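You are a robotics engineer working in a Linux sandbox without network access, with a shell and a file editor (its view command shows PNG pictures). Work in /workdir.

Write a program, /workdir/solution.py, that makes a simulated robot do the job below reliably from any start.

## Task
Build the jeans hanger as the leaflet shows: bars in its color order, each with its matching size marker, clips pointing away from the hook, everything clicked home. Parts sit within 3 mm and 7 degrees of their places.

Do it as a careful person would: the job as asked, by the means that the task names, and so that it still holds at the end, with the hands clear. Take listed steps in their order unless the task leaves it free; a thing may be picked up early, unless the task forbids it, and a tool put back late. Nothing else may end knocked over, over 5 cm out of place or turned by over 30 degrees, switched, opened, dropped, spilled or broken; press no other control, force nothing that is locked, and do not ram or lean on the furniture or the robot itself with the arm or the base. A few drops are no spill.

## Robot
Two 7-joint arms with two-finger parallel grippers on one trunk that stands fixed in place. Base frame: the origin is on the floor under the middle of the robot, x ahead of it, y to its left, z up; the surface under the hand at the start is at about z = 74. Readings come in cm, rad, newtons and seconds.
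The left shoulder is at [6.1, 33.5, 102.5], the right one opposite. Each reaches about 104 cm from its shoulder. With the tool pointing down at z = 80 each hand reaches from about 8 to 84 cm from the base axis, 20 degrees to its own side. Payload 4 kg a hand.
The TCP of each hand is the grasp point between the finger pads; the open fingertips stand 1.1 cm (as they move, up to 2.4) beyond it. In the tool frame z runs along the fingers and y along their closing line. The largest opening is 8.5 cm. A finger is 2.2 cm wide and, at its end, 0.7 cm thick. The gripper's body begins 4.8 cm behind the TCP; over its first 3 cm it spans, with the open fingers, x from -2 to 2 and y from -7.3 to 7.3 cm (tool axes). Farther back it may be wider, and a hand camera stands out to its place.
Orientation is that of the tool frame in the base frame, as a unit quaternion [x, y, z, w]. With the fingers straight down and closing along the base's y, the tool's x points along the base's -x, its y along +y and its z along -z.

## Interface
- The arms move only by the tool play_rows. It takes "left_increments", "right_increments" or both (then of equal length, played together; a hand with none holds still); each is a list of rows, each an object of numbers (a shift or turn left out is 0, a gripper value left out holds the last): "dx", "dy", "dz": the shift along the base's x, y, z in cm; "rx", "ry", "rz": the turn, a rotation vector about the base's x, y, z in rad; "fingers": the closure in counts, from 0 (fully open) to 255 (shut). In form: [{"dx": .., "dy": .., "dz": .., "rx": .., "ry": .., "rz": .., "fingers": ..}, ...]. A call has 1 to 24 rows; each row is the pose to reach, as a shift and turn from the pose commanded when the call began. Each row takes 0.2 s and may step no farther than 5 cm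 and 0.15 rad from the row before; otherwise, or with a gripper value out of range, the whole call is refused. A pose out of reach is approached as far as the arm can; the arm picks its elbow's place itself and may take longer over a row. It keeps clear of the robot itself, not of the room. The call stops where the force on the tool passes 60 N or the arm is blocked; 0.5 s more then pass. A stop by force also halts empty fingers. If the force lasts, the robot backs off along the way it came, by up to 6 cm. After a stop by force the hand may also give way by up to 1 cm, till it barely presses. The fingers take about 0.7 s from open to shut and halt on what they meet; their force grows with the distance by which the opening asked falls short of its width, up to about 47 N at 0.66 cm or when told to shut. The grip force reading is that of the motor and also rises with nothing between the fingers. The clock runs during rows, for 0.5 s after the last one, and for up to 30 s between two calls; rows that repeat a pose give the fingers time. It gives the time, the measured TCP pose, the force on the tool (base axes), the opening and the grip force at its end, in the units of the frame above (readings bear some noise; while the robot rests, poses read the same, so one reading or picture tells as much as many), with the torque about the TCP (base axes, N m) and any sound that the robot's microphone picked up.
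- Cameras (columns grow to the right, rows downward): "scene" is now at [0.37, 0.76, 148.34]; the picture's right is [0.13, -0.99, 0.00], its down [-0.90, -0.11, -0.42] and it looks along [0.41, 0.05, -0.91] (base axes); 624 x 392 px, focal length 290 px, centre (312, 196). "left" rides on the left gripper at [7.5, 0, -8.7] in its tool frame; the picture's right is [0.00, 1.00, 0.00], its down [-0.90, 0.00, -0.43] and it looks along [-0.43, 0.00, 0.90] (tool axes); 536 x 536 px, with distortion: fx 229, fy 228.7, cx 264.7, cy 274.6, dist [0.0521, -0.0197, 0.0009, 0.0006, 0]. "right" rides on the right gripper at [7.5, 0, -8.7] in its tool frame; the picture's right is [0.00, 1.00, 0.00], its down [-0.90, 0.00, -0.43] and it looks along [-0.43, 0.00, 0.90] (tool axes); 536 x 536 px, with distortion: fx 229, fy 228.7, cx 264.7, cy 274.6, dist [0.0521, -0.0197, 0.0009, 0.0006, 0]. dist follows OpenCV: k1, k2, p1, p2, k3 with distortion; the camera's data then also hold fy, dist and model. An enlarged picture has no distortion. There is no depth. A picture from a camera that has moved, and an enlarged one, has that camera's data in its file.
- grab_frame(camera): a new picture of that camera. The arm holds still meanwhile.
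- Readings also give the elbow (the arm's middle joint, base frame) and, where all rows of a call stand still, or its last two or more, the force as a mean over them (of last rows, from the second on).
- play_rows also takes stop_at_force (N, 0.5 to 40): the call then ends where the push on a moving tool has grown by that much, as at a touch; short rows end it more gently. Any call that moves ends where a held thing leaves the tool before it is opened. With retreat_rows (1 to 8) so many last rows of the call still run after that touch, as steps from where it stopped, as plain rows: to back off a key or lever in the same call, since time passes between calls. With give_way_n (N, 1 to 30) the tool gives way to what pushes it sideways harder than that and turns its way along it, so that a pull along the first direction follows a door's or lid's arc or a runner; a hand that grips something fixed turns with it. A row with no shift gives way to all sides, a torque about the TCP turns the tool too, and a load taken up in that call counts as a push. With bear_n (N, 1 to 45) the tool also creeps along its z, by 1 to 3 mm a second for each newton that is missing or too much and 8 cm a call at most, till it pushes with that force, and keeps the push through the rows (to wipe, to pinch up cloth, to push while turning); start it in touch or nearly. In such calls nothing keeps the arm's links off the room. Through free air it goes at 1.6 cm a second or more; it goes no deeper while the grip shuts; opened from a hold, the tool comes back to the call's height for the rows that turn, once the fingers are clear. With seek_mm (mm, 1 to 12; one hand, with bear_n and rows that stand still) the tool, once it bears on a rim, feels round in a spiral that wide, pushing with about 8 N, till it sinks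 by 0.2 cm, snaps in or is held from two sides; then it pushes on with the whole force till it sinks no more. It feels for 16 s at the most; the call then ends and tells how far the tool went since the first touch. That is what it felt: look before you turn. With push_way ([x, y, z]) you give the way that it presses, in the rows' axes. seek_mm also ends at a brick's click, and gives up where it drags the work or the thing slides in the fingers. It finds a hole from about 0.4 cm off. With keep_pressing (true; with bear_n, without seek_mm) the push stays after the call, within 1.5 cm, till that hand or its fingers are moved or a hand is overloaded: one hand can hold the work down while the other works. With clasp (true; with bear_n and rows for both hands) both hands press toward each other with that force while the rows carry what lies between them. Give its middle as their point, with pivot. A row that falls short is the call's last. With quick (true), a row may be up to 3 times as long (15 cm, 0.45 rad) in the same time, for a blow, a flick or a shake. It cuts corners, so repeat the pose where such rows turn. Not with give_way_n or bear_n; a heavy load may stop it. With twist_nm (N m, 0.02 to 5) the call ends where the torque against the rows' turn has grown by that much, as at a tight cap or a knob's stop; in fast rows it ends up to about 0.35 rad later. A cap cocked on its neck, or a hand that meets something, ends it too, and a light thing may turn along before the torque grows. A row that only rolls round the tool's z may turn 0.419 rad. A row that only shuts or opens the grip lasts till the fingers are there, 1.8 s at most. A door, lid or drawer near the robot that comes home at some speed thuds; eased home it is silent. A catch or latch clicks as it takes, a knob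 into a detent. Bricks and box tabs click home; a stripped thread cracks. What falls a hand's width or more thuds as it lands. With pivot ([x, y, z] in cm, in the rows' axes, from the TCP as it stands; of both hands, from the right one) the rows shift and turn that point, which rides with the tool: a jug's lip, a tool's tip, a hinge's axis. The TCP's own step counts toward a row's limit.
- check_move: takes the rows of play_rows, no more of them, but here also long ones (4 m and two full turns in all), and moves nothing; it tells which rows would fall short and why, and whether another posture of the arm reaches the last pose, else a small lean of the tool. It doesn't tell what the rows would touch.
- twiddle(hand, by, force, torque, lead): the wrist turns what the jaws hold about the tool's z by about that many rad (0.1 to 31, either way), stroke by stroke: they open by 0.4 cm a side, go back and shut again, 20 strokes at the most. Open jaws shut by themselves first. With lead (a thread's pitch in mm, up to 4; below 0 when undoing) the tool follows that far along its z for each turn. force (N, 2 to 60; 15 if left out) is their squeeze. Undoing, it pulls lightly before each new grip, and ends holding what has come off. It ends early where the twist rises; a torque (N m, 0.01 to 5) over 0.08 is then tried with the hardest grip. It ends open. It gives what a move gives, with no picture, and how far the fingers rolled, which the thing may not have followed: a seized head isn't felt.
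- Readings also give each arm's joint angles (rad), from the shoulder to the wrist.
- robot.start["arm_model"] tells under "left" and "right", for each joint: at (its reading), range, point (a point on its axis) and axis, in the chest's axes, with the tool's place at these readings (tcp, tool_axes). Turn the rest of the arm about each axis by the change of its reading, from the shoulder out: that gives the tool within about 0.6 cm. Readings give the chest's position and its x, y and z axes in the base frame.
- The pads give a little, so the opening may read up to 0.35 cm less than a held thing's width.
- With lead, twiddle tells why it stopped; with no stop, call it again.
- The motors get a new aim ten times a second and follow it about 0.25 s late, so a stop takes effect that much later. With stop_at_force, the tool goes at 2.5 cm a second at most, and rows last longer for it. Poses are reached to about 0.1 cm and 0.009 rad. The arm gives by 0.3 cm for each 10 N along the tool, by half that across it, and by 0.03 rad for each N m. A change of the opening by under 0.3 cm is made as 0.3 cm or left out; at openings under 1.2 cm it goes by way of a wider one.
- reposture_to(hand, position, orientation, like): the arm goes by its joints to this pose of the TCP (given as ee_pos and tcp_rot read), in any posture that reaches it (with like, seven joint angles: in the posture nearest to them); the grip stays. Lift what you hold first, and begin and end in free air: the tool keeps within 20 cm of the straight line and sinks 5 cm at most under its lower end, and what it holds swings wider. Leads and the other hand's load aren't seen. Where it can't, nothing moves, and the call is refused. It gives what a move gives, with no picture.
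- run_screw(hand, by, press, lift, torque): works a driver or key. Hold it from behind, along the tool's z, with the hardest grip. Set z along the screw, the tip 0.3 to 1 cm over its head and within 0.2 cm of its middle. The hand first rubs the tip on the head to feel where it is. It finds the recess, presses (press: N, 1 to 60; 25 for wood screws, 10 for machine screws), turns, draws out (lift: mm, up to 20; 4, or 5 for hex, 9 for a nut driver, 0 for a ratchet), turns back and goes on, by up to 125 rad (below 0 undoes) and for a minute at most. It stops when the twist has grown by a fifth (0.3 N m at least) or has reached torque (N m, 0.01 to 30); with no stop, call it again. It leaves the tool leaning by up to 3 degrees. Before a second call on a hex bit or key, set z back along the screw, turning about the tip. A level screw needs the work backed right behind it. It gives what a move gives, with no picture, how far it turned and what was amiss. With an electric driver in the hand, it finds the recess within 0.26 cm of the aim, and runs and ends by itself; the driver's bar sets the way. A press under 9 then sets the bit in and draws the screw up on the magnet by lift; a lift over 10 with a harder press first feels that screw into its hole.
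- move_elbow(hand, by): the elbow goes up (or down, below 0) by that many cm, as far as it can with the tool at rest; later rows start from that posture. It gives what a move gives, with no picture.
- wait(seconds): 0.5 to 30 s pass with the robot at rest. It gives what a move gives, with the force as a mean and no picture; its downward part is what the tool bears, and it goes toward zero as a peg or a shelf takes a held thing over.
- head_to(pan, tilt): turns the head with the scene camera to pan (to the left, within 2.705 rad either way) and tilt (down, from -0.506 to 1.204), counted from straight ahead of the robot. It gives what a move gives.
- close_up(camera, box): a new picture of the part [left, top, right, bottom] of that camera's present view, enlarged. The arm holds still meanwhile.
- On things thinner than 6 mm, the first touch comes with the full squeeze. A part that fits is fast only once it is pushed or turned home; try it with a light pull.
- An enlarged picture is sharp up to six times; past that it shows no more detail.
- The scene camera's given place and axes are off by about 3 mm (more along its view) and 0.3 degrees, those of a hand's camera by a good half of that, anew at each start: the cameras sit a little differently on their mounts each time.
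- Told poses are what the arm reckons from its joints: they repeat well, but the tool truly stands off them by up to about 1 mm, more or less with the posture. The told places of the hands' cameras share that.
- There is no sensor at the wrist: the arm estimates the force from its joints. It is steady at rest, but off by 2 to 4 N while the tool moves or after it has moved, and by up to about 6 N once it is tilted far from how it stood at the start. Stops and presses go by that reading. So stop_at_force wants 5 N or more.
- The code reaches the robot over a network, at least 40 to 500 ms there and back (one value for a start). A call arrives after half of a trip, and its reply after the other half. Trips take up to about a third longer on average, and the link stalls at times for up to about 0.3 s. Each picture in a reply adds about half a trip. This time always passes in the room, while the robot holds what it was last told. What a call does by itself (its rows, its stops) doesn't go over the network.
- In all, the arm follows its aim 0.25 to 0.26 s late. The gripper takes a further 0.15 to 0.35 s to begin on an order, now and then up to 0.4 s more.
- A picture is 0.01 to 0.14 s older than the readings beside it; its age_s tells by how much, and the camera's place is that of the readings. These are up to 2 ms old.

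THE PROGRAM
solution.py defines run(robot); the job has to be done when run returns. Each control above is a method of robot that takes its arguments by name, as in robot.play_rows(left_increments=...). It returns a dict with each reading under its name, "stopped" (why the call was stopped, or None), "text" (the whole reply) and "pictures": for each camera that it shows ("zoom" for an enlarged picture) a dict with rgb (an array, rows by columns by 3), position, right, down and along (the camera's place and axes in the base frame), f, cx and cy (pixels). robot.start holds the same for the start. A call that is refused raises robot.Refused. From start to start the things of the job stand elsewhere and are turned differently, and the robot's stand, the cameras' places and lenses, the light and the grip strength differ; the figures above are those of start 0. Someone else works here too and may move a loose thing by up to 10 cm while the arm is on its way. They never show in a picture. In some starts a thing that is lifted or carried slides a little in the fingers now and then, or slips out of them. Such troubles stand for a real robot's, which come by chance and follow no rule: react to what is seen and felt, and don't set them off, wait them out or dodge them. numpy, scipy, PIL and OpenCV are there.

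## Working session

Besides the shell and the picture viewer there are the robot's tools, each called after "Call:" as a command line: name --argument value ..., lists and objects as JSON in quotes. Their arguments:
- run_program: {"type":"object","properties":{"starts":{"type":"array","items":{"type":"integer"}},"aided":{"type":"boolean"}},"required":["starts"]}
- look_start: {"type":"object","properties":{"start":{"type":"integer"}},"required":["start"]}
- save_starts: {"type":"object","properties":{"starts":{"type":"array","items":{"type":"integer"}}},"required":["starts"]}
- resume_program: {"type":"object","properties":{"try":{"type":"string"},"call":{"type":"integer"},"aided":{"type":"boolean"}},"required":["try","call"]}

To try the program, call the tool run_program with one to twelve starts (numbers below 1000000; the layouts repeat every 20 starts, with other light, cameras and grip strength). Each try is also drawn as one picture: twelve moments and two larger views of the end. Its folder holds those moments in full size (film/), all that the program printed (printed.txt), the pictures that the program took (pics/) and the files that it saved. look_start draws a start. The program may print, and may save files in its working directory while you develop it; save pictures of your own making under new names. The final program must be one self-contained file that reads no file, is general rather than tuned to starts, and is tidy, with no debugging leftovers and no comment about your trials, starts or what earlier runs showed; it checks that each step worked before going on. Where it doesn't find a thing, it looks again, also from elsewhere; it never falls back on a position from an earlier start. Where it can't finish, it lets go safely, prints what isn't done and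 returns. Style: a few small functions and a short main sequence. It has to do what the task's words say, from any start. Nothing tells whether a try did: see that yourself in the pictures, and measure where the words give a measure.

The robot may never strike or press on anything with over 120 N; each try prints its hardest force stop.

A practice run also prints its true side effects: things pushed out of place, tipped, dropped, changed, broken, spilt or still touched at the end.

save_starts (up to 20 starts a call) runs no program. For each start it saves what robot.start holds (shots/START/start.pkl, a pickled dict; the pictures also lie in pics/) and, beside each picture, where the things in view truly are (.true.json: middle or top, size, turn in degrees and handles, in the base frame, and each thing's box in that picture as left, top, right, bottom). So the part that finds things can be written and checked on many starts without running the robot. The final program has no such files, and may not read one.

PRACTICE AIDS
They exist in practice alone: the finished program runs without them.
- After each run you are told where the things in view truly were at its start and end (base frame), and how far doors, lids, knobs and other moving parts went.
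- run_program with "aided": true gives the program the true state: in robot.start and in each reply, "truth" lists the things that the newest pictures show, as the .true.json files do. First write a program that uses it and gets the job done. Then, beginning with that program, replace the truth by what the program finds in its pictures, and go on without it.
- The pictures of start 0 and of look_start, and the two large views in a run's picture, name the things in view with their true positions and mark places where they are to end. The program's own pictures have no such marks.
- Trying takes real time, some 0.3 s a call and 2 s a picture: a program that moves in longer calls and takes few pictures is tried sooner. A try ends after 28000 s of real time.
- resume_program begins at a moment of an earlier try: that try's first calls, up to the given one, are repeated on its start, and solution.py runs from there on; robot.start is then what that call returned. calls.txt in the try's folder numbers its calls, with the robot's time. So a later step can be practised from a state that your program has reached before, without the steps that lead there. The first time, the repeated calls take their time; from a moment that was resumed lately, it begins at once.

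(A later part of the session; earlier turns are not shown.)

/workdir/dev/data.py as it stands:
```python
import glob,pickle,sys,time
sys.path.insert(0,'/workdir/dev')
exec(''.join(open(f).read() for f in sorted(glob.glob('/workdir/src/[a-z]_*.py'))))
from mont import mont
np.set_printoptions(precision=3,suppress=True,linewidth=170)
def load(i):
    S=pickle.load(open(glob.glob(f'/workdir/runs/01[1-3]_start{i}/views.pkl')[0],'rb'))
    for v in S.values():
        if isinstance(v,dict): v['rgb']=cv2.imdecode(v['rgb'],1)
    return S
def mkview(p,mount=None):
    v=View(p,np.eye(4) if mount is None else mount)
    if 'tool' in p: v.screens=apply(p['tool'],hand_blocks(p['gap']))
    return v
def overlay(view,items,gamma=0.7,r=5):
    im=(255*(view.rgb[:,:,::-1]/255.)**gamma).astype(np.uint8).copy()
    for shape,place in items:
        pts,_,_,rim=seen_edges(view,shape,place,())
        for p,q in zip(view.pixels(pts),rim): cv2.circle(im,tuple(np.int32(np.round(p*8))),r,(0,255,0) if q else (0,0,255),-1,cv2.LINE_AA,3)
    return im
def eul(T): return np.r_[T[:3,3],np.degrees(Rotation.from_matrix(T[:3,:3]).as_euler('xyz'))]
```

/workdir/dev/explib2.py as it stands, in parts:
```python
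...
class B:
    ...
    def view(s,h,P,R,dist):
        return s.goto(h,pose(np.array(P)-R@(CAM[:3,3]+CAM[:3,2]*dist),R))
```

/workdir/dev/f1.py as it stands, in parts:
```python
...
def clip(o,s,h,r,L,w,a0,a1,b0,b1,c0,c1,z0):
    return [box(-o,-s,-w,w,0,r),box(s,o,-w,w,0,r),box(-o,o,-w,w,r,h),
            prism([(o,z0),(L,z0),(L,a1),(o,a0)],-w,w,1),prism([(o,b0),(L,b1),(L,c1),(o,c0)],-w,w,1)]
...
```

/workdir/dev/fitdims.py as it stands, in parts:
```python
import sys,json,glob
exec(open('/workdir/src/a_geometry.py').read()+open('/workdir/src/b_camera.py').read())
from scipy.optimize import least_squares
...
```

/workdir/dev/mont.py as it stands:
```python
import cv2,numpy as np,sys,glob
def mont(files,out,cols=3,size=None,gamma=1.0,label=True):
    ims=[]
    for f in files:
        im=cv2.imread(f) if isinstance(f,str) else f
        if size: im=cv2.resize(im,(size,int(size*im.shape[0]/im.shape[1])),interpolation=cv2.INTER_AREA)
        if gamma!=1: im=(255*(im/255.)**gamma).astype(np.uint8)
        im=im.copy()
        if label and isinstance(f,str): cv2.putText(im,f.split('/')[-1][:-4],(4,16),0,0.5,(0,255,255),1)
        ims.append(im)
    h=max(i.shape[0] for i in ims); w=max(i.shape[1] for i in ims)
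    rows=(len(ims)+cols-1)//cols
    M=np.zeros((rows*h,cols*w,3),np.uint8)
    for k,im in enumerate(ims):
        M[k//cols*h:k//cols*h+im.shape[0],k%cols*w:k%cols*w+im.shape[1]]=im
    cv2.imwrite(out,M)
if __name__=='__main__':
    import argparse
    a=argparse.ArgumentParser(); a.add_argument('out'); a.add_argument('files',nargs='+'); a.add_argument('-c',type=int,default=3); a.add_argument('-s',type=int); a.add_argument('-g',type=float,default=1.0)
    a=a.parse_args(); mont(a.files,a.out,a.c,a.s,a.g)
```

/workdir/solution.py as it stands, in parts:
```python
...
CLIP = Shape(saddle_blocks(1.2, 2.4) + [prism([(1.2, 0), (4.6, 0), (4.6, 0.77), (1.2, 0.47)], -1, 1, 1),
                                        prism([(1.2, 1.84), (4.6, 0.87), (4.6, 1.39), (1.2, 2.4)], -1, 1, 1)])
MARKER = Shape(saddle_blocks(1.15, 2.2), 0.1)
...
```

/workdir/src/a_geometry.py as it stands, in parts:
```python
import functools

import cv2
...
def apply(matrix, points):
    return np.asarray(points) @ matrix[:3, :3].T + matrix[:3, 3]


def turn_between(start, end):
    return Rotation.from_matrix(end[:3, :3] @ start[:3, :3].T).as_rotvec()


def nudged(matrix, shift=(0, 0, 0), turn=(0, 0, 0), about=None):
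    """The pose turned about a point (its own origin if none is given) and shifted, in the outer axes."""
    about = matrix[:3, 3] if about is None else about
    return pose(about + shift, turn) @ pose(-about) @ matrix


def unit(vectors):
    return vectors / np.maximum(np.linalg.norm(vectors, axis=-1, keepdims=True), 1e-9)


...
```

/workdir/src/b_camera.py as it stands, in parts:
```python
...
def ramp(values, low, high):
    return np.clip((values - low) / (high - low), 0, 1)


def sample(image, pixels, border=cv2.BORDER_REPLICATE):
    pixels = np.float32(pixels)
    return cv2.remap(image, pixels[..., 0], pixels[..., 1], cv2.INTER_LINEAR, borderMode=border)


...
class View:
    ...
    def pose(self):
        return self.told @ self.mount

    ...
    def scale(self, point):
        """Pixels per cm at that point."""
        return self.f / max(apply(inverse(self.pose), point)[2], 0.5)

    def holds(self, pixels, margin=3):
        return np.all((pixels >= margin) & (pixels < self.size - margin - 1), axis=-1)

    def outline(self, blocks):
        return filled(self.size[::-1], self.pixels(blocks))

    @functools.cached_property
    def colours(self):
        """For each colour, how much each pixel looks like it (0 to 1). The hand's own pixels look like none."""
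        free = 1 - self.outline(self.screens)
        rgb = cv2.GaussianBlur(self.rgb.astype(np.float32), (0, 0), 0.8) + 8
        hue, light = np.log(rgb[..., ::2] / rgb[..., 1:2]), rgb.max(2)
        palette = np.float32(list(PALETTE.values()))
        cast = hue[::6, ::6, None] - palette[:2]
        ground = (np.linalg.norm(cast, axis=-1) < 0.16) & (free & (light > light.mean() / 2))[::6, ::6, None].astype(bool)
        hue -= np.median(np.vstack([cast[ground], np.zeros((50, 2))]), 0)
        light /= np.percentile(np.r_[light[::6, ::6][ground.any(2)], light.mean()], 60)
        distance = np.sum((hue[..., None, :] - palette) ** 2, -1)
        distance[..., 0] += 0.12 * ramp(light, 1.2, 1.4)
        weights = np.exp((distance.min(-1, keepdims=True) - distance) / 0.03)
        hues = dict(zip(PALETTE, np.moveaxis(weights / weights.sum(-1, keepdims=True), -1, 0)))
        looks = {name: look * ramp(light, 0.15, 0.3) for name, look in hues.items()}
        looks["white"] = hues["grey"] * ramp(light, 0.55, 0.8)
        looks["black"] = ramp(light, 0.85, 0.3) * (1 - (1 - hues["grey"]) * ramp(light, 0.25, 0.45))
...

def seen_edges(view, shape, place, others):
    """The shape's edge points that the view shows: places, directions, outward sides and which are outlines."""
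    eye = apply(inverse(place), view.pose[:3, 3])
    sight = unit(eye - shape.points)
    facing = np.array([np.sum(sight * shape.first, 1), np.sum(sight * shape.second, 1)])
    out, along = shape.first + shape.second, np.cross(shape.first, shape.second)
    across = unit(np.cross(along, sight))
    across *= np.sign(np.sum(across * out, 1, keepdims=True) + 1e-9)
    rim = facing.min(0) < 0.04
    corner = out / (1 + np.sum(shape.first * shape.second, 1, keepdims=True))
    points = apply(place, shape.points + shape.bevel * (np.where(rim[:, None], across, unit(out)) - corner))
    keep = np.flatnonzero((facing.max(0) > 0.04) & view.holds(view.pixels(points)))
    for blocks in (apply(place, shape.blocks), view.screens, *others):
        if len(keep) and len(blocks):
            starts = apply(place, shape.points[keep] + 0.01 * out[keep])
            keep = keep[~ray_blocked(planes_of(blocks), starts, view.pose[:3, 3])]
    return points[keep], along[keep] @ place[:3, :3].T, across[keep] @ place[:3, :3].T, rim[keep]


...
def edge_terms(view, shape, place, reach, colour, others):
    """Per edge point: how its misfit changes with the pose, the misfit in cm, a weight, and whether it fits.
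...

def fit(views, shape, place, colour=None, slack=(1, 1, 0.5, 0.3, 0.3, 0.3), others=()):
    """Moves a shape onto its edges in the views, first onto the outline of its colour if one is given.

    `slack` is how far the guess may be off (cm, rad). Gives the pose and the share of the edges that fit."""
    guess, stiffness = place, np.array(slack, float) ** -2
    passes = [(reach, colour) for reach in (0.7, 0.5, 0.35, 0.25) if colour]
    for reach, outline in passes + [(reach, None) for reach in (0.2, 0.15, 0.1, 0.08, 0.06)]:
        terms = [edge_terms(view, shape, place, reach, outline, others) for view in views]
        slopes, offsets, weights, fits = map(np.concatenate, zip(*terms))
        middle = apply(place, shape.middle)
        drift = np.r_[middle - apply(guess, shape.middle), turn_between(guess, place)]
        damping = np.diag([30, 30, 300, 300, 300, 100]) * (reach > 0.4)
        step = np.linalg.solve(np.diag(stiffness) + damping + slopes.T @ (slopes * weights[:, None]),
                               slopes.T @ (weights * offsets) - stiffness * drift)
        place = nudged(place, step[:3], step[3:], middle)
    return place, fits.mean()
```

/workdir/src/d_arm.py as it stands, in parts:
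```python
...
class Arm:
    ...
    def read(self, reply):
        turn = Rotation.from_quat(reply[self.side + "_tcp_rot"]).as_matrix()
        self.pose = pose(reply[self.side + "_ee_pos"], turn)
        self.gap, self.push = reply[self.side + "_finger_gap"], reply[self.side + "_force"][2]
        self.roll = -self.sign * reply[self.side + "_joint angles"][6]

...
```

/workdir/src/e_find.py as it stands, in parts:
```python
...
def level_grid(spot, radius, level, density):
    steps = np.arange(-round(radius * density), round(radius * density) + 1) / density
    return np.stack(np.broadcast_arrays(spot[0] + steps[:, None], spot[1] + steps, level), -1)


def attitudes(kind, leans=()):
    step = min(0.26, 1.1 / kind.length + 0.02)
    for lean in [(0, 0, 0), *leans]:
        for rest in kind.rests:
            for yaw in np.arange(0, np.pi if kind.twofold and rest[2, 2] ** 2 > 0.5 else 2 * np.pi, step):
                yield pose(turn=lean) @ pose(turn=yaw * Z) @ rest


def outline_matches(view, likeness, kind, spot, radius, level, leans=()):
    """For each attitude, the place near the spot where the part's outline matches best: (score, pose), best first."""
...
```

```bash
cd /workdir; python3 - <<'E'
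s=open('/workdir/src/b_camera.py').read()
a=s.index("def fit(views")
s=s[:a]+'''def fit(views, shape, place, colour=None, slack=(1, 1, 0.5, 0.3, 0.3, 0.3), others=(), widest=0.7):
    """Moves a shape onto its edges in the views, first onto the outline of its colour if one is given.

    `slack` is how far the guess may be off (cm, rad). Gives the pose and the share of the edges that fit."""
    guess, stiffness = place, np.array(slack, float) ** -2
    for reach in (0.7, 0.5, 0.35, 0.25, 0.2, 0.15, 0.1, 0.08, 0.06):
        if reach > widest:
            continue
        terms = [edge_terms(view, shape, place, reach, colour if reach > 0.2 else None, others) for view in views]
        slopes, offsets, weights, fits = map(np.concatenate, zip(*terms))
        middle = apply(place, shape.middle)
        drift = np.r_[middle - apply(guess, shape.middle), turn_between(guess, place)]
        damping = np.diag([30, 30, 300, 300, 300, 100]) * (reach > 0.4)
        step = np.linalg.solve(np.diag(stiffness) + damping + slopes.T @ (slopes * weights[:, None]),
                               slopes.T @ (weights * offsets) - stiffness * drift)
        place = nudged(place, step[:3], step[3:], middle)
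    return place, fits.mean()


def best_fit(views, shape, guesses, enough=0.9, **options):
    """The best fit from several guesses; the later ones are only tried while none is good enough."""
    best = guesses[0], 0.0
    for guess in guesses:
        best = max(best, fit(views, shape, guess, **options), key=lambda result: result[1])
        if best[1] >= enough:
            break
    return best


def around(place, distance):
    return [place] + [nudged(place, distance * np.array([np.cos(a), np.sin(a), 0])) for a in np.arange(8) * np.pi * 0.75]
'''
open('/workdir/src/b_camera.py','w').write(s)
E
cat >> src/e_find.py <<'E'


def angle_apart(kind, first, second):
    flips = (first, first @ pose(turn=np.pi * Z)) if kind.twofold else (first,)
    return min(np.linalg.norm(turn_between(flip, second)) for flip in flips)


def agreement(view, kind, colour, place):
    """How well the part's outline at this pose covers the colour around it, from 0 to 1."""
    inside = view.outline(apply(place, kind.blocks))
    ring = cv2.dilate(inside, np.ones((3, 3)), iterations=round(0.25 * view.scale(place[:3, 3])) + 1) - inside
    free, likeness = view.outline(view.screens) == 0, view.colours[colour]
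    return sum(sign * likeness[(mask > 0) & free].sum() / max(((mask > 0) & free).sum(), 1)
               for sign, mask in ((1, inside), (-1, ring)))


def identify(view, likeness, kind, colour, spot, level, tries):
    """Tries the likeliest attitudes of a part at a spot. Gives the best pose, its share of edges and its outline's."""
    leans = 0.33 * np.array([X, -X, Y, -Y]) if len(kind.rests) > 1 else ()
    slack = (1, 1, 0.3, 0.3, 0.3, 0.3) if len(kind.rests) > 1 else (1, 1, 0.3, 0.02, 0.02, 0.3)
    guesses = []
    for _, place in outline_matches(view, likeness, kind, spot, 1.5, level, leans):
        if len(guesses) < tries and all(angle_apart(kind, place, guess) > 0.45 / (1 + kind.length / 10) for guess in guesses):
            guesses.append(place)
    fits = [fit([view], kind, guess, colour, slack) for guess in guesses]
    results = [(place, share, agreement(view, kind, colour, place)) for place, share in fits]
    return max(results, key=lambda result: result[1] + result[2], default=(np.eye(4), 0, 0))


def find_all(view, kind, colour, spot, radius, level, most, tries=6):
    """Parts of a kind and colour within a square around the spot, as (pose, share of edges, agreement)."""
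    likeness, found = view.colours[colour].copy(), []
    for _ in range(most + 2):
        matches = outline_matches(view, likeness, kind, spot, radius, level)
        if not matches or matches[0][0] < 0.25:
            break
        rough = matches[0][1]
        found.append(identify(view, likeness, kind, colour, apply(rough, kind.middle), level, tries))
        for place in (rough, found[-1][0]):
            likeness[cv2.dilate(view.outline(apply(place, kind.blocks)), np.ones((3, 3))) > 0] = 0
    return found
E
cat > /tmp/t.py <<'E'
exec(open('/workdir/dev/data.py').read())
def desc(kind,P):
    c=apply(P,kind.middle); return np.r_[c,np.degrees(np.arctan2(P[1,0],P[0,0])),np.degrees(np.arccos(np.clip(P[2,2],-1,1)))]
ims=[]
for i in map(int,sys.argv[1:]):
    S=load(i); T=S['truth']; F=np.array(T[0]['centre'])
    for k in range(8):
        p=S[f'near{k}']; v=mkview(p); tr=min(T,key=lambda t:np.linalg.norm(np.array(t['centre'])-p['target']))
        kind,col=(CLIP,'black') if 'clip' in tr['name'] else (MARKER,tr['name'].split()[0])
        t=time.time(); P,q,a=identify(v,v.colours[col],kind,col,p['target'],74.5,10); d=desc(kind,P)-[*tr['centre'],tr['yaw'],tr['tilt']]; m=180 if kind is MARKER else 360; d[3]=(d[3]+m/2)%m-m/2
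        bad=np.abs(d[3:]).max()>4
        print(i,k,kind.name,tr['tilt'],np.round(d,1),'%.2f %.2f %.1fs'%(q,a,time.time()-t),'BAD' if bad else '')
        if bad: ims.append(overlay(v,[(kind,P)],r=12)); cv2.putText(ims[-1],f'{i} {k}',(5,30),0,1,(0,0,255),2)
if ims: mont(ims[:20],'/tmp/m1.png',5,size=300)
E
python3 /tmp/t.py 0 3 7 14 18
```

```text
0 0 clip 0 [ 0.3 -0.1 -0.6 -1.2  4.6] 0.81 0.64 0.9s BAD
0 1 marker 90 [ 0.2  0.  -0.1  0.1 -1. ] 0.99 0.88 0.6s 
0 2 clip 0 [ 0.2  0.2 -0.1 -1.9  9.3] 0.95 0.45 0.8s BAD
0 3 clip 90 [ 0.2  0.1 -0.  -0.1  0.1] 0.99 0.72 0.9s 
0 4 clip 90 [ -0.    0.    1.1   7.4 -62.2] 0.62 0.57 0.9s BAD
0 5 clip 0 [ 0.1 -0.   0.1  0.3  0.3] 0.97 0.64 0.9s 
0 6 clip 0 [-0.   0.  -0.1 -0.   1. ] 0.99 0.74 0.9s 
0 7 clip 90 [ 0.2  0.   0.1  0.6 -0.4] 0.99 0.64 0.8s 
3 0 clip 90 [-0.2 -0.3 -0.6 -1.2  4.7] 0.90 0.58 0.8s BAD
3 1 clip 72 [  0.1   0.2  -0.   -4.9 101.6] 0.53 0.48 0.8s BAD
3 2 clip 90 [  -0.4    0.1    1.2 -172.    59. ] 0.67 0.48 0.8s BAD
3 3 marker 0 [-0.2  0.  -0.3 -0.   0.3] 0.97 0.87 0.6s 
3 4 marker 0 [-0.   0.1 -0.3 -0.7  0.4] 0.98 0.79 0.6s 
3 5 clip 0 [-0.   0.1 -0.2  0.2  0.3] 0.98 0.64 0.8s 
3 6 clip 90 [ 0.   0.2 -0.2 -0.   0.2] 0.98 0.63 0.9s 
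3 7 clip 90 [   1.    -0.1    1.3 -158.5   12.1] 0.72 0.74 0.9s BAD
7 0 clip 0 [ 0.3 -0.5 -0.6 -1.8  5.7] 0.77 0.57 0.9s BAD
7 1 marker 0 [ 0.1 -0.3 -0.  -0.3  0.4] 1.00 0.82 0.6s 
7 2 clip 90 [  0.2  -0.4   1.1   0.6 -79.1] 0.67 0.48 0.8s BAD
7 3 clip 90 [ 0.2 -0.3  0.   0.2  0.2] 1.00 0.64 0.9s 
7 4 clip 90 [ -0.2  -0.3   0.5   2.2 -78.3] 0.59 0.44 0.9s BAD
7 5 clip 0 [-0.3 -0.1  0.   0.1  2.5] 1.00 0.61 0.8s 
7 6 clip 90 [-0.3 -0.1  0.  -0.1 -0.1] 0.97 0.54 0.9s 
7 7 clip 90 [ -0.1  -0.3   1.8   2.4 -67.4] 0.59 0.48 0.9s BAD
14 0 clip 90 [  -0.6   -0.6    0.7 -132.7  -15.7] 0.81 0.60 0.8s BAD
14 1 marker 20 [ 0.3  0.1  0.  -0.8 -1.4] 0.95 0.88 0.6s 
14 2 clip 90 [0.3 0.2 0.  0.2 0. ] 0.96 0.62 0.9s 
14 3 marker 0 [ 0.1  0.3  0.  -0.4  0.4] 1.00 0.85 0.6s 
14 4 clip 90 [ 0.2 -0.2  0.  -0.3 -2.3] 0.81 0.45 0.9s 
14 5 clip 90 [  0.3  -0.4   0.5  -0.3 -87.7] 0.77 0.55 0.9s BAD
14 6 clip 90 [ 0.  -0.1 -0.1 -0.4 -4.1] 0.75 0.64 0.9s BAD
14 7 clip 90 [ 0.1 -0.2  0.  -0.4 -0.6] 0.93 0.73 0.9s 
18 0 marker 0 [ 0.1  0.1 -0.   0.6  0.2] 0.98 0.86 0.6s 
18 1 clip 90 [ -0.2   0.5   0.9   7.7 -53.7] 0.74 0.63 0.9s BAD
18 2 clip 0 [ 0.3  0.2 -0.1 -2.1  8.7] 0.94 0.46 0.9s BAD
18 3 clip 0 [ 0.2  0.1 -0.   0.   0.1] 0.96 0.55 0.9s 
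18 4 clip 0 [ 0.1 -0.1  0.1  0.3  0.3] 0.98 0.64 0.9s 
18 5 clip 0 [ 0.1 -0.1  0.1  0.   2.6] 1.00 0.71 0.9s 
18 6 clip 90 [ 0.1 -0.  -0.1  0.  -0.1] 0.91 0.61 0.9s 
18 7 clip 0 [-0.  -0.1 -0.   0.   1.1] 0.95 0.71 0.9s 
```

View /tmp/m1.png

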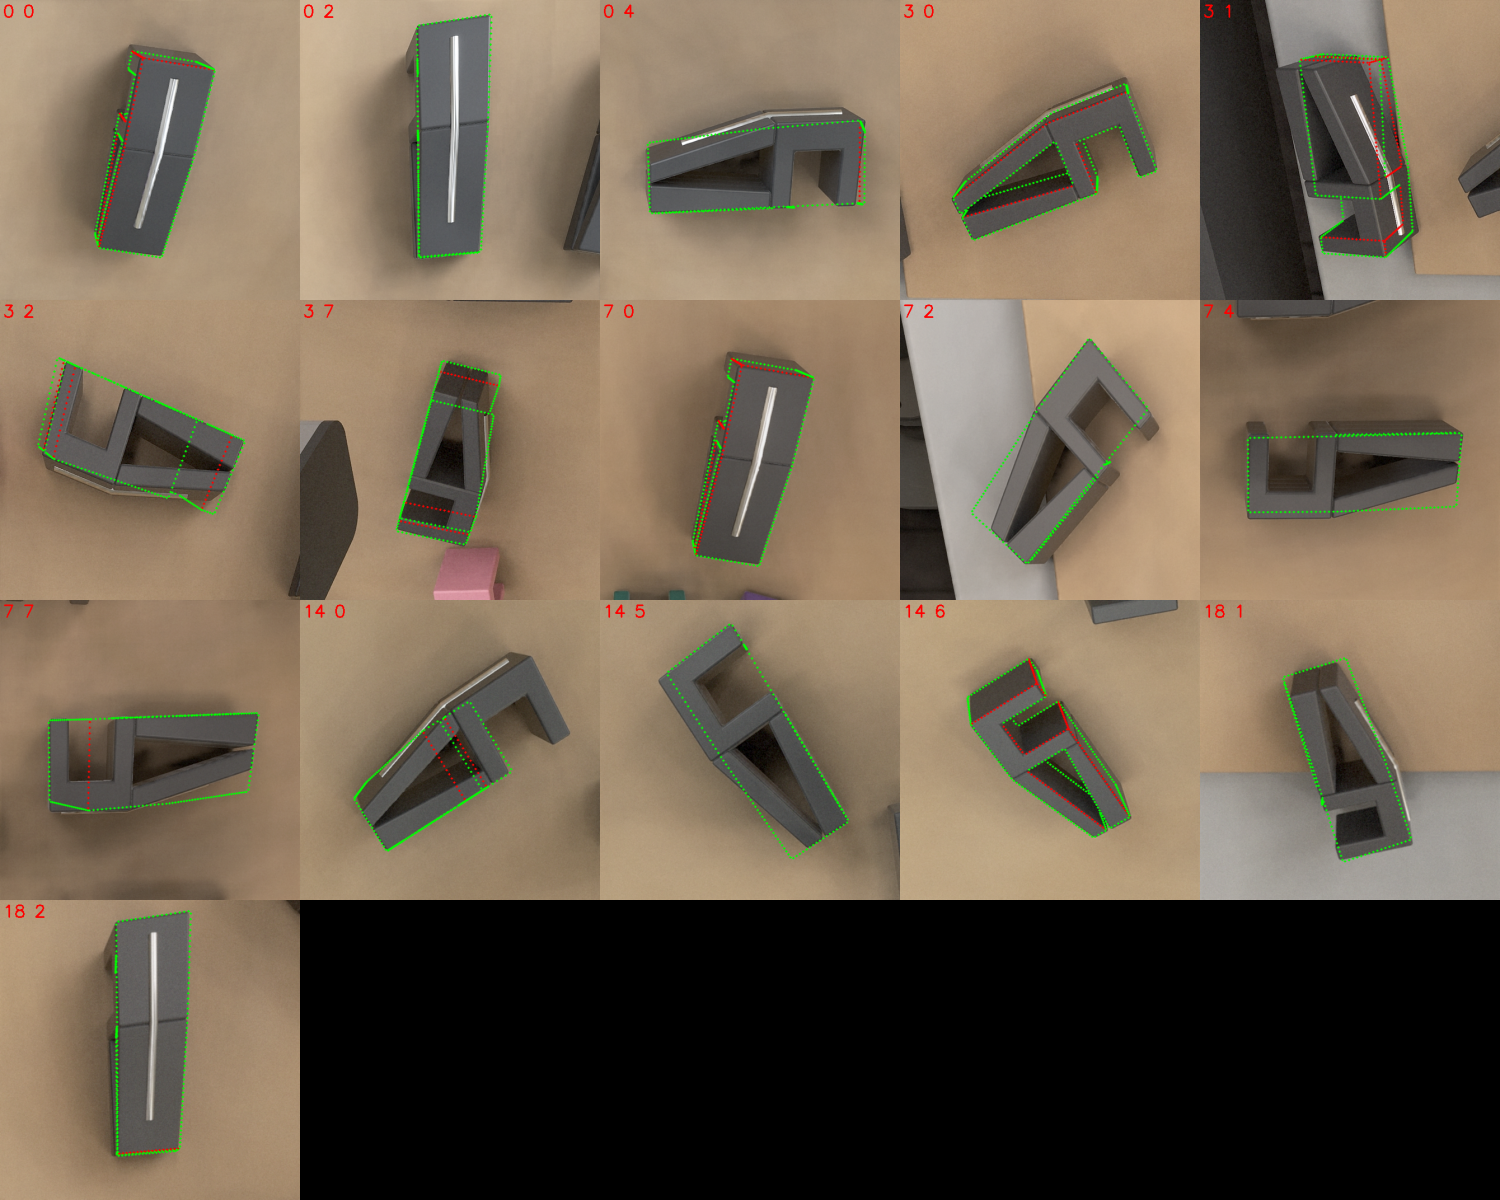

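```bash
cd /workdir; python3 - <<'E'
s=open('/workdir/src/a_geometry.py').read()
s=s.replace("import functools\n","import collections\nimport functools\n",1)
open('/workdir/src/a_geometry.py','w').write(s)
s=open('/workdir/src/b_camera.py').read()
s=s.replace("""def fit(views, shape""","""Fit = collections.namedtuple("Fit", "place share merit")


def fit(views, shape""")
s=s.replace("""Gives the pose and the share of the edges that fit.\"\"\"""","""Gives the pose, the share of the edges that fit, and a merit
    that grows with their number.\"\"\"""")
s=s.replace("    return place, fits.mean()\n","    return Fit(place, fits.mean(), np.sum(fits - 0.55))\n")
s=s.replace("""    best = guesses[0], 0.0
    for guess in guesses:
        best = max(best, fit(views, shape, guess, **options), key=lambda result: result[1])
        if best[1] >= enough:
""","""    best = Fit(np.eye(4), 0, -np.inf)
    for guess in guesses:
        best = max(best, fit(views, shape, guess, **options), key=lambda result: result.merit)
        if best.share >= enough:
""")
s=s.replace('''def seen_edges(view''','''def doubled(directions):
    """Unit directions in the picture with their angles doubled, so that opposite ones are alike."""
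    x, y = np.moveaxis(unit(directions), -1, 0)
    return np.stack([x * x - y * y, 2 * x * y], -1)


def seen_edges(view''')
s=s.replace('''    @functools.cached_property
    def colours''','''    @functools.cached_property
    def edges(self):
        """The direction across each sharp edge, as given by `doubled`, and zero elsewhere."""
        slopes = np.stack([cv2.Sobel(self.tone, -1, *axis, scale=0.25) for axis in ((1, 0), (0, 1))], -1)
        slope = np.take_along_axis(slopes, np.linalg.norm(slopes, axis=-1).argmax(2)[..., None, None], 2)[:, :, 0]
        crest = cv2.Canny(*np.int16(1e4 * np.moveaxis(slope, -1, 0)), 100, 160, L2gradient=True) > 0
        return np.float32(doubled(slope) * (crest * ramp(np.linalg.norm(slope, axis=-1), 0, 0.035))[..., None])

    @functools.cached_property
    def colours''')
open('/workdir/src/b_camera.py','w').write(s)
s=open('/workdir/src/e_find.py').read()
a=s.index("def identify"); b=s.index("def find_all")
s=s[:a]+'''def edge_matches(view, kind, places):
    """Slides each pose a little to where its edges match the picture's best: (score, pose), best first."""
    scale = view.scale(places[0][:3, 3])
    shrink = min(1, 12 / scale)
    field = cv2.resize(view.edges, None, fx=shrink, fy=shrink, interpolation=cv2.INTER_AREA)
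    field = cv2.GaussianBlur(field, (0, 0), 0.1 * scale * shrink) * 0.25 * scale
    shifts, matches = level_grid((0, 0), 0.7, 0, 12).reshape(-1, 3), []
    for place in places:
        points, along = (values[::2] for values in seen_edges(view, kind, place, ())[:2])
        if len(points) < 10:
            continue
        pixels, middle = view.pixels(points), points.mean(0)
        moved = pixels + (view.pixels(middle + shifts) - view.pixels(middle))[:, None]
        seen = sample(field, (moved + 0.5) * shrink - 0.5, cv2.BORDER_CONSTANT)
        scores = -np.einsum("spc,pc->s", seen, doubled(view.pixels(points + 0.01 * along) - pixels)) - 0.15 * len(points)
        matches.append((scores.max(), nudged(place, shifts[scores.argmax()])))
    return sorted(matches, key=lambda match: -match[0])


def identify(view, likeness, kind, spot, level, tries=8):
    """The attitude and pose that best explain the part at a spot."""
    tumbles = len(kind.rests) > 1
    matches = outline_matches(view, likeness, kind, spot, 1.5, level, 0.33 * np.array([X, -X, Y, -Y]) if tumbles else ())
    places, guesses = [place for score, place in matches[:300] if score > 0.6 * matches[0][0]], []
    for _, place in edge_matches(view, kind, places) if places else ():
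        if len(guesses) < tries and all(angle_apart(kind, place, guess) > 1.2 / kind.length for guess in guesses):
            guesses.append(place)
    tilt = 0.3 if tumbles else 0.02
    return best_fit([view], kind, guesses, enough=2, slack=(1, 1, 0.3, tilt, tilt, 0.3), widest=0.35)


'''+s[b:]
s=s.replace("identify(view, likeness, kind, colour, apply","identify(view, likeness, kind, apply")
s=s.replace("step = min(0.26, 1.1 / kind.length + 0.02)","step = min(0.22, 0.9 / kind.length + 0.02)")
open('/workdir/src/e_find.py','w').write(s)
E
sed -i 's/P,q,a=identify(v,v.colours\[col\],kind,col,p\[.target.\],74.5,10)/P,q,_=identify(v,v.colours[col],kind,p["target"],74.5); a=agreement(v,kind,col,P)/; s/^        print(i,k,kind.name/        if bad or q<0.85: print(i,k,kind.name/' /tmp/t.py; cp /tmp/t.py dev/t_near.py; time python3 /tmp/t.py 0 3 7 14 18
```

```text
0 2 clip 0 [ 0.2  0.2 -0.  -1.8  7.2] 0.94 0.47 1.6s BAD
14 1 marker 20 [ 0.3  0.1 -0.  -1.1 -9.3] 0.76 0.86 1.1s BAD
14 4 clip 90 [ 0.2 -0.2 -0.  -0.3 -2.2] 0.82 0.45 1.7s 
18 2 clip 0 [ 0.2  0.2 -0.  -2.6  7. ] 0.87 0.49 1.5s BAD
real	1m0.315s
user	1m0.337s
sys	0m0.332s
```

View /tmp/m1.png

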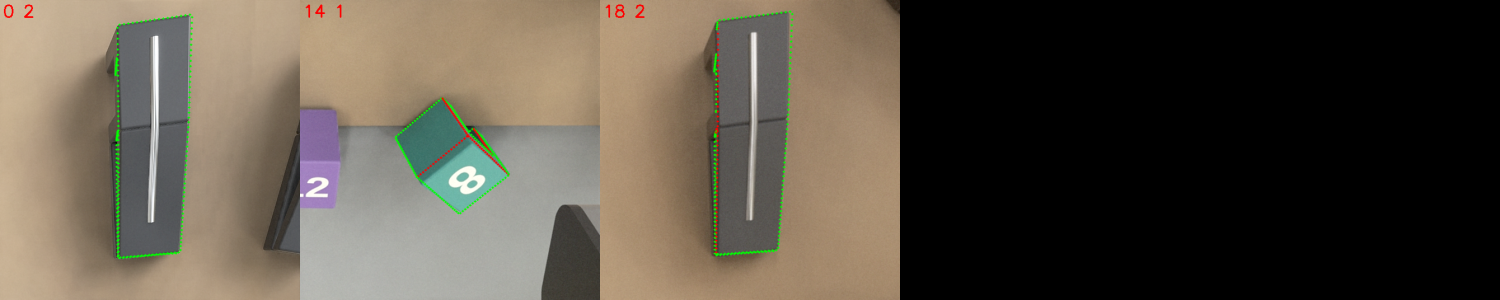

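```bash
cd /workdir; python3 - <<'E'
s=open('/workdir/src/e_find.py').read()
s=s.replace("""    tilt = 0.3 if tumbles else 0.02
    return best_fit([view], kind, guesses, enough=2, slack=(1, 1, 0.3, tilt, tilt, 0.3), widest=0.35)
""","""    tilt = 0.3 if tumbles else 0.02
    options = dict(enough=2, slack=(1, 1, 0.3, tilt, tilt, 0.3), widest=0.35)
    best = best_fit([view], kind, guesses, **options)
    return best_fit([view], kind, rocked(kind, best.place, 0.14), **options) if tumbles and best.share else best
""")
s=s.replace("def edge_matches","""def rocked(kind, place, angle):
    return [nudged(place, turn=angle * axis, about=apply(place, kind.middle)) for axis in (0 * X, X, -X, Y, -Y)]


def edge_matches""")
open('/workdir/src/e_find.py','w').write(s)
E
export OMP_NUM_THREADS=1 OPENBLAS_NUM_THREADS=1; sed -i "s#'/tmp/m1.png'#f'/tmp/m{sys.argv[1]}.png'#" dev/t_near.py
(python3 dev/t_near.py 1 0 2 4 5 6 8 9 10 11 > /tmp/a.txt &  python3 dev/t_near.py 12 13 14 15 16 17 18 19 > /tmp/b.txt; wait); cat /tmp/a.txt /tmp/b.txt
```

```text
2 2 marker 0 [-0.1  0.3  0.6 67.3 94.7] 0.94 0.81 1.1s BAD
6 1 marker 0 [ 0.   0.1  0.2  1.5 92.3] 0.89 0.81 1.1s BAD
10 6 clip 0 [-0.1  0.1 -0.1 -0.3  4.2] 1.00 0.52 1.6s BAD
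12 2 marker 16 [ -0.1  -0.3   0.1 -70.9  71.4] 0.69 0.56 1.2s BAD
15 0 marker 0 [ 0.   0.2  0.7 66.1 94.7] 0.94 0.81 1.1s BAD
17 4 clip 90 [-0.  -0.  -0.2 -1.8  4.4] 0.84 0.39 1.7s BAD
19 1 marker 0 [-0.1 -0.   0.2  5.3 88.3] 1.00 0.80 1.1s BAD
```

```bash
cd /workdir; python3 dev/mont.py /tmp/m2.png /tmp/m1.png /tmp/m12.png -c 1
```

```text
(no output)
```

View /tmp/m2.png

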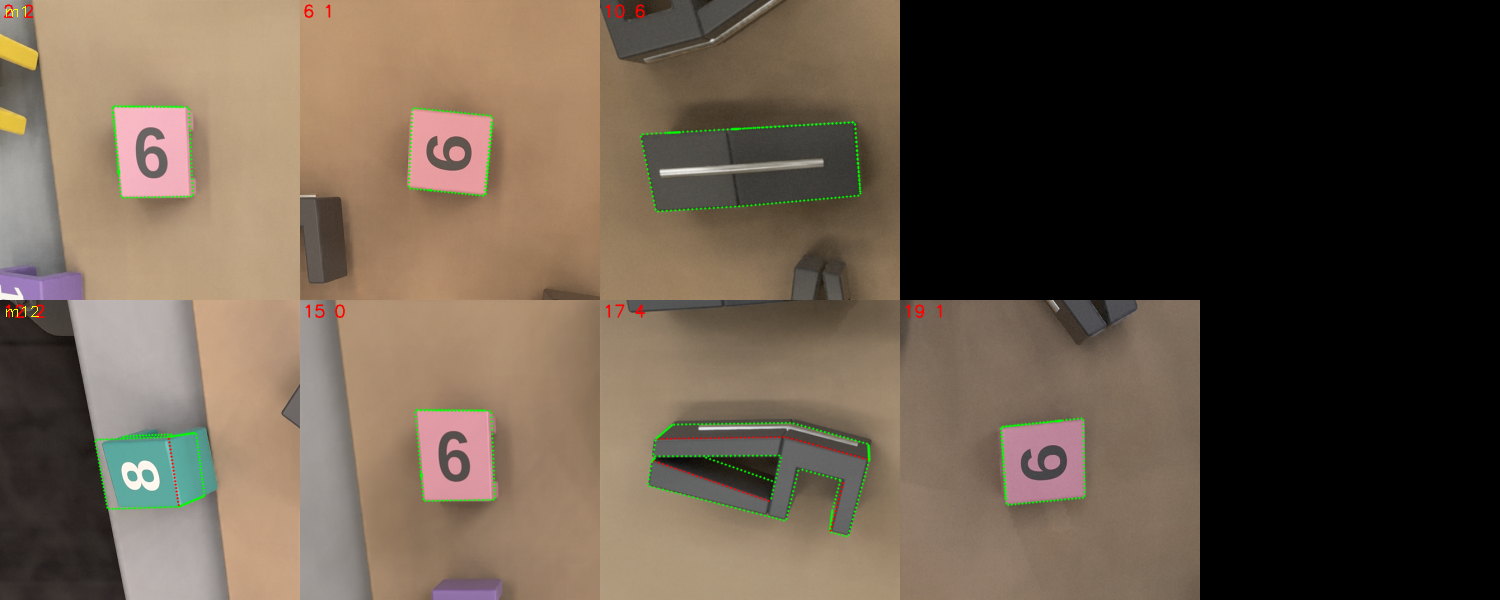

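```bash
cd /workdir; cat > /tmp/t.py <<'E'
exec(open('/workdir/dev/data.py').read())
def desc(kind,P):
    c=apply(P,kind.middle); return np.r_[c,np.degrees(np.arctan2(P[1,0],P[0,0])),np.degrees(np.arccos(np.clip(P[2,2],-1,1)))]
S=load(12); p=S['near2']; v=mkview(p); print(p['target'],[t for t in S['truth'] if 'teal s' in t['name']])
m=outline_matches(v,v.colours['teal'],MARKER,p['target'],1.5,74.5,0.33*np.array([X,-X,Y,-Y])); print(len(m),m[0][0],m[299][0])
e=edge_matches(v,MARKER,[q for s,q in m[:300]])
for s,q in e[:12]:
    f=fit([v],MARKER,q,slack=(1,1,.3,.3,.3,.3),widest=.35); print(round(s,1),np.round(desc(MARKER,q),1),np.round(desc(MARKER,f.place),1),round(f.share,2),round(f.merit))
E
python3 /tmp/t.py
```

```text
[ 27.3 -23.5  75.4] [{'name': 'teal size marker', 'centre': [27.3, -23.5, 75.4], 'size': [2.3, 2.0, 2.2], 'yaw': 5.0, 'tilt': 16, 'foot_top_z': [74.0, 76.8]}]
440 0.7900210022926331 0.5239249467849731
112.6 [ 27.7 -23.7  76.   -0.  108.7] [ 27.4 -23.8  75.3 -15.3 105.1] 0.59 9
93.9 [ 27.6 -23.6  75.9   0.   18.9] [ 27.5 -23.7  75.7   5.4  16.4] 0.69 31
88.3 [  27.7  -23.7   75.6 -170.9   90. ] [  27.7  -23.7   75.5 -143.6   85.2] 0.51 -11
87.7 [  27.6  -23.8   75.9 -170.4   92.9] [  27.5  -23.8   75.7 -172.9   93.1] 0.57 6
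83.3 [ 27.2 -23.7  75.6   0.   90. ] [ 27.2 -23.8  75.5 -50.6  85.8] 0.7 34
82.4 [ 27.6 -23.6  75.9   0.   71.1] [ 27.5 -23.6  75.7  -7.6  75.7] 0.69 33
81.3 [ 27.5 -23.7  75.6   0.    0. ] [ 27.3 -23.8  75.    4.6  15.1] 0.99 101
77.9 [ 27.6 -23.8  76.   -0.   87.6] [ 27.6 -23.8  75.9 -11.1  82.7] 0.45 -21
77.0 [ 27.6 -23.8  75.6  12.6   0. ] [ 27.3 -23.8  75.    4.6  15.1] 0.98 100
76.0 [ 27.6 -23.7  75.9   0.  161.1] [ 27.5 -23.6  75.9   6.6 164.5] 0.55 -1
75.5 [ 27.6 -23.8  75.6  12.6 180. ] [ 27.6 -23.7  75.9   8.9 171.6] 0.5 -11
75.4 [ 27.5 -23.7  75.6   0.  180. ] [ 27.5 -23.7  75.5   4.9 175.6] 0.58 8
```

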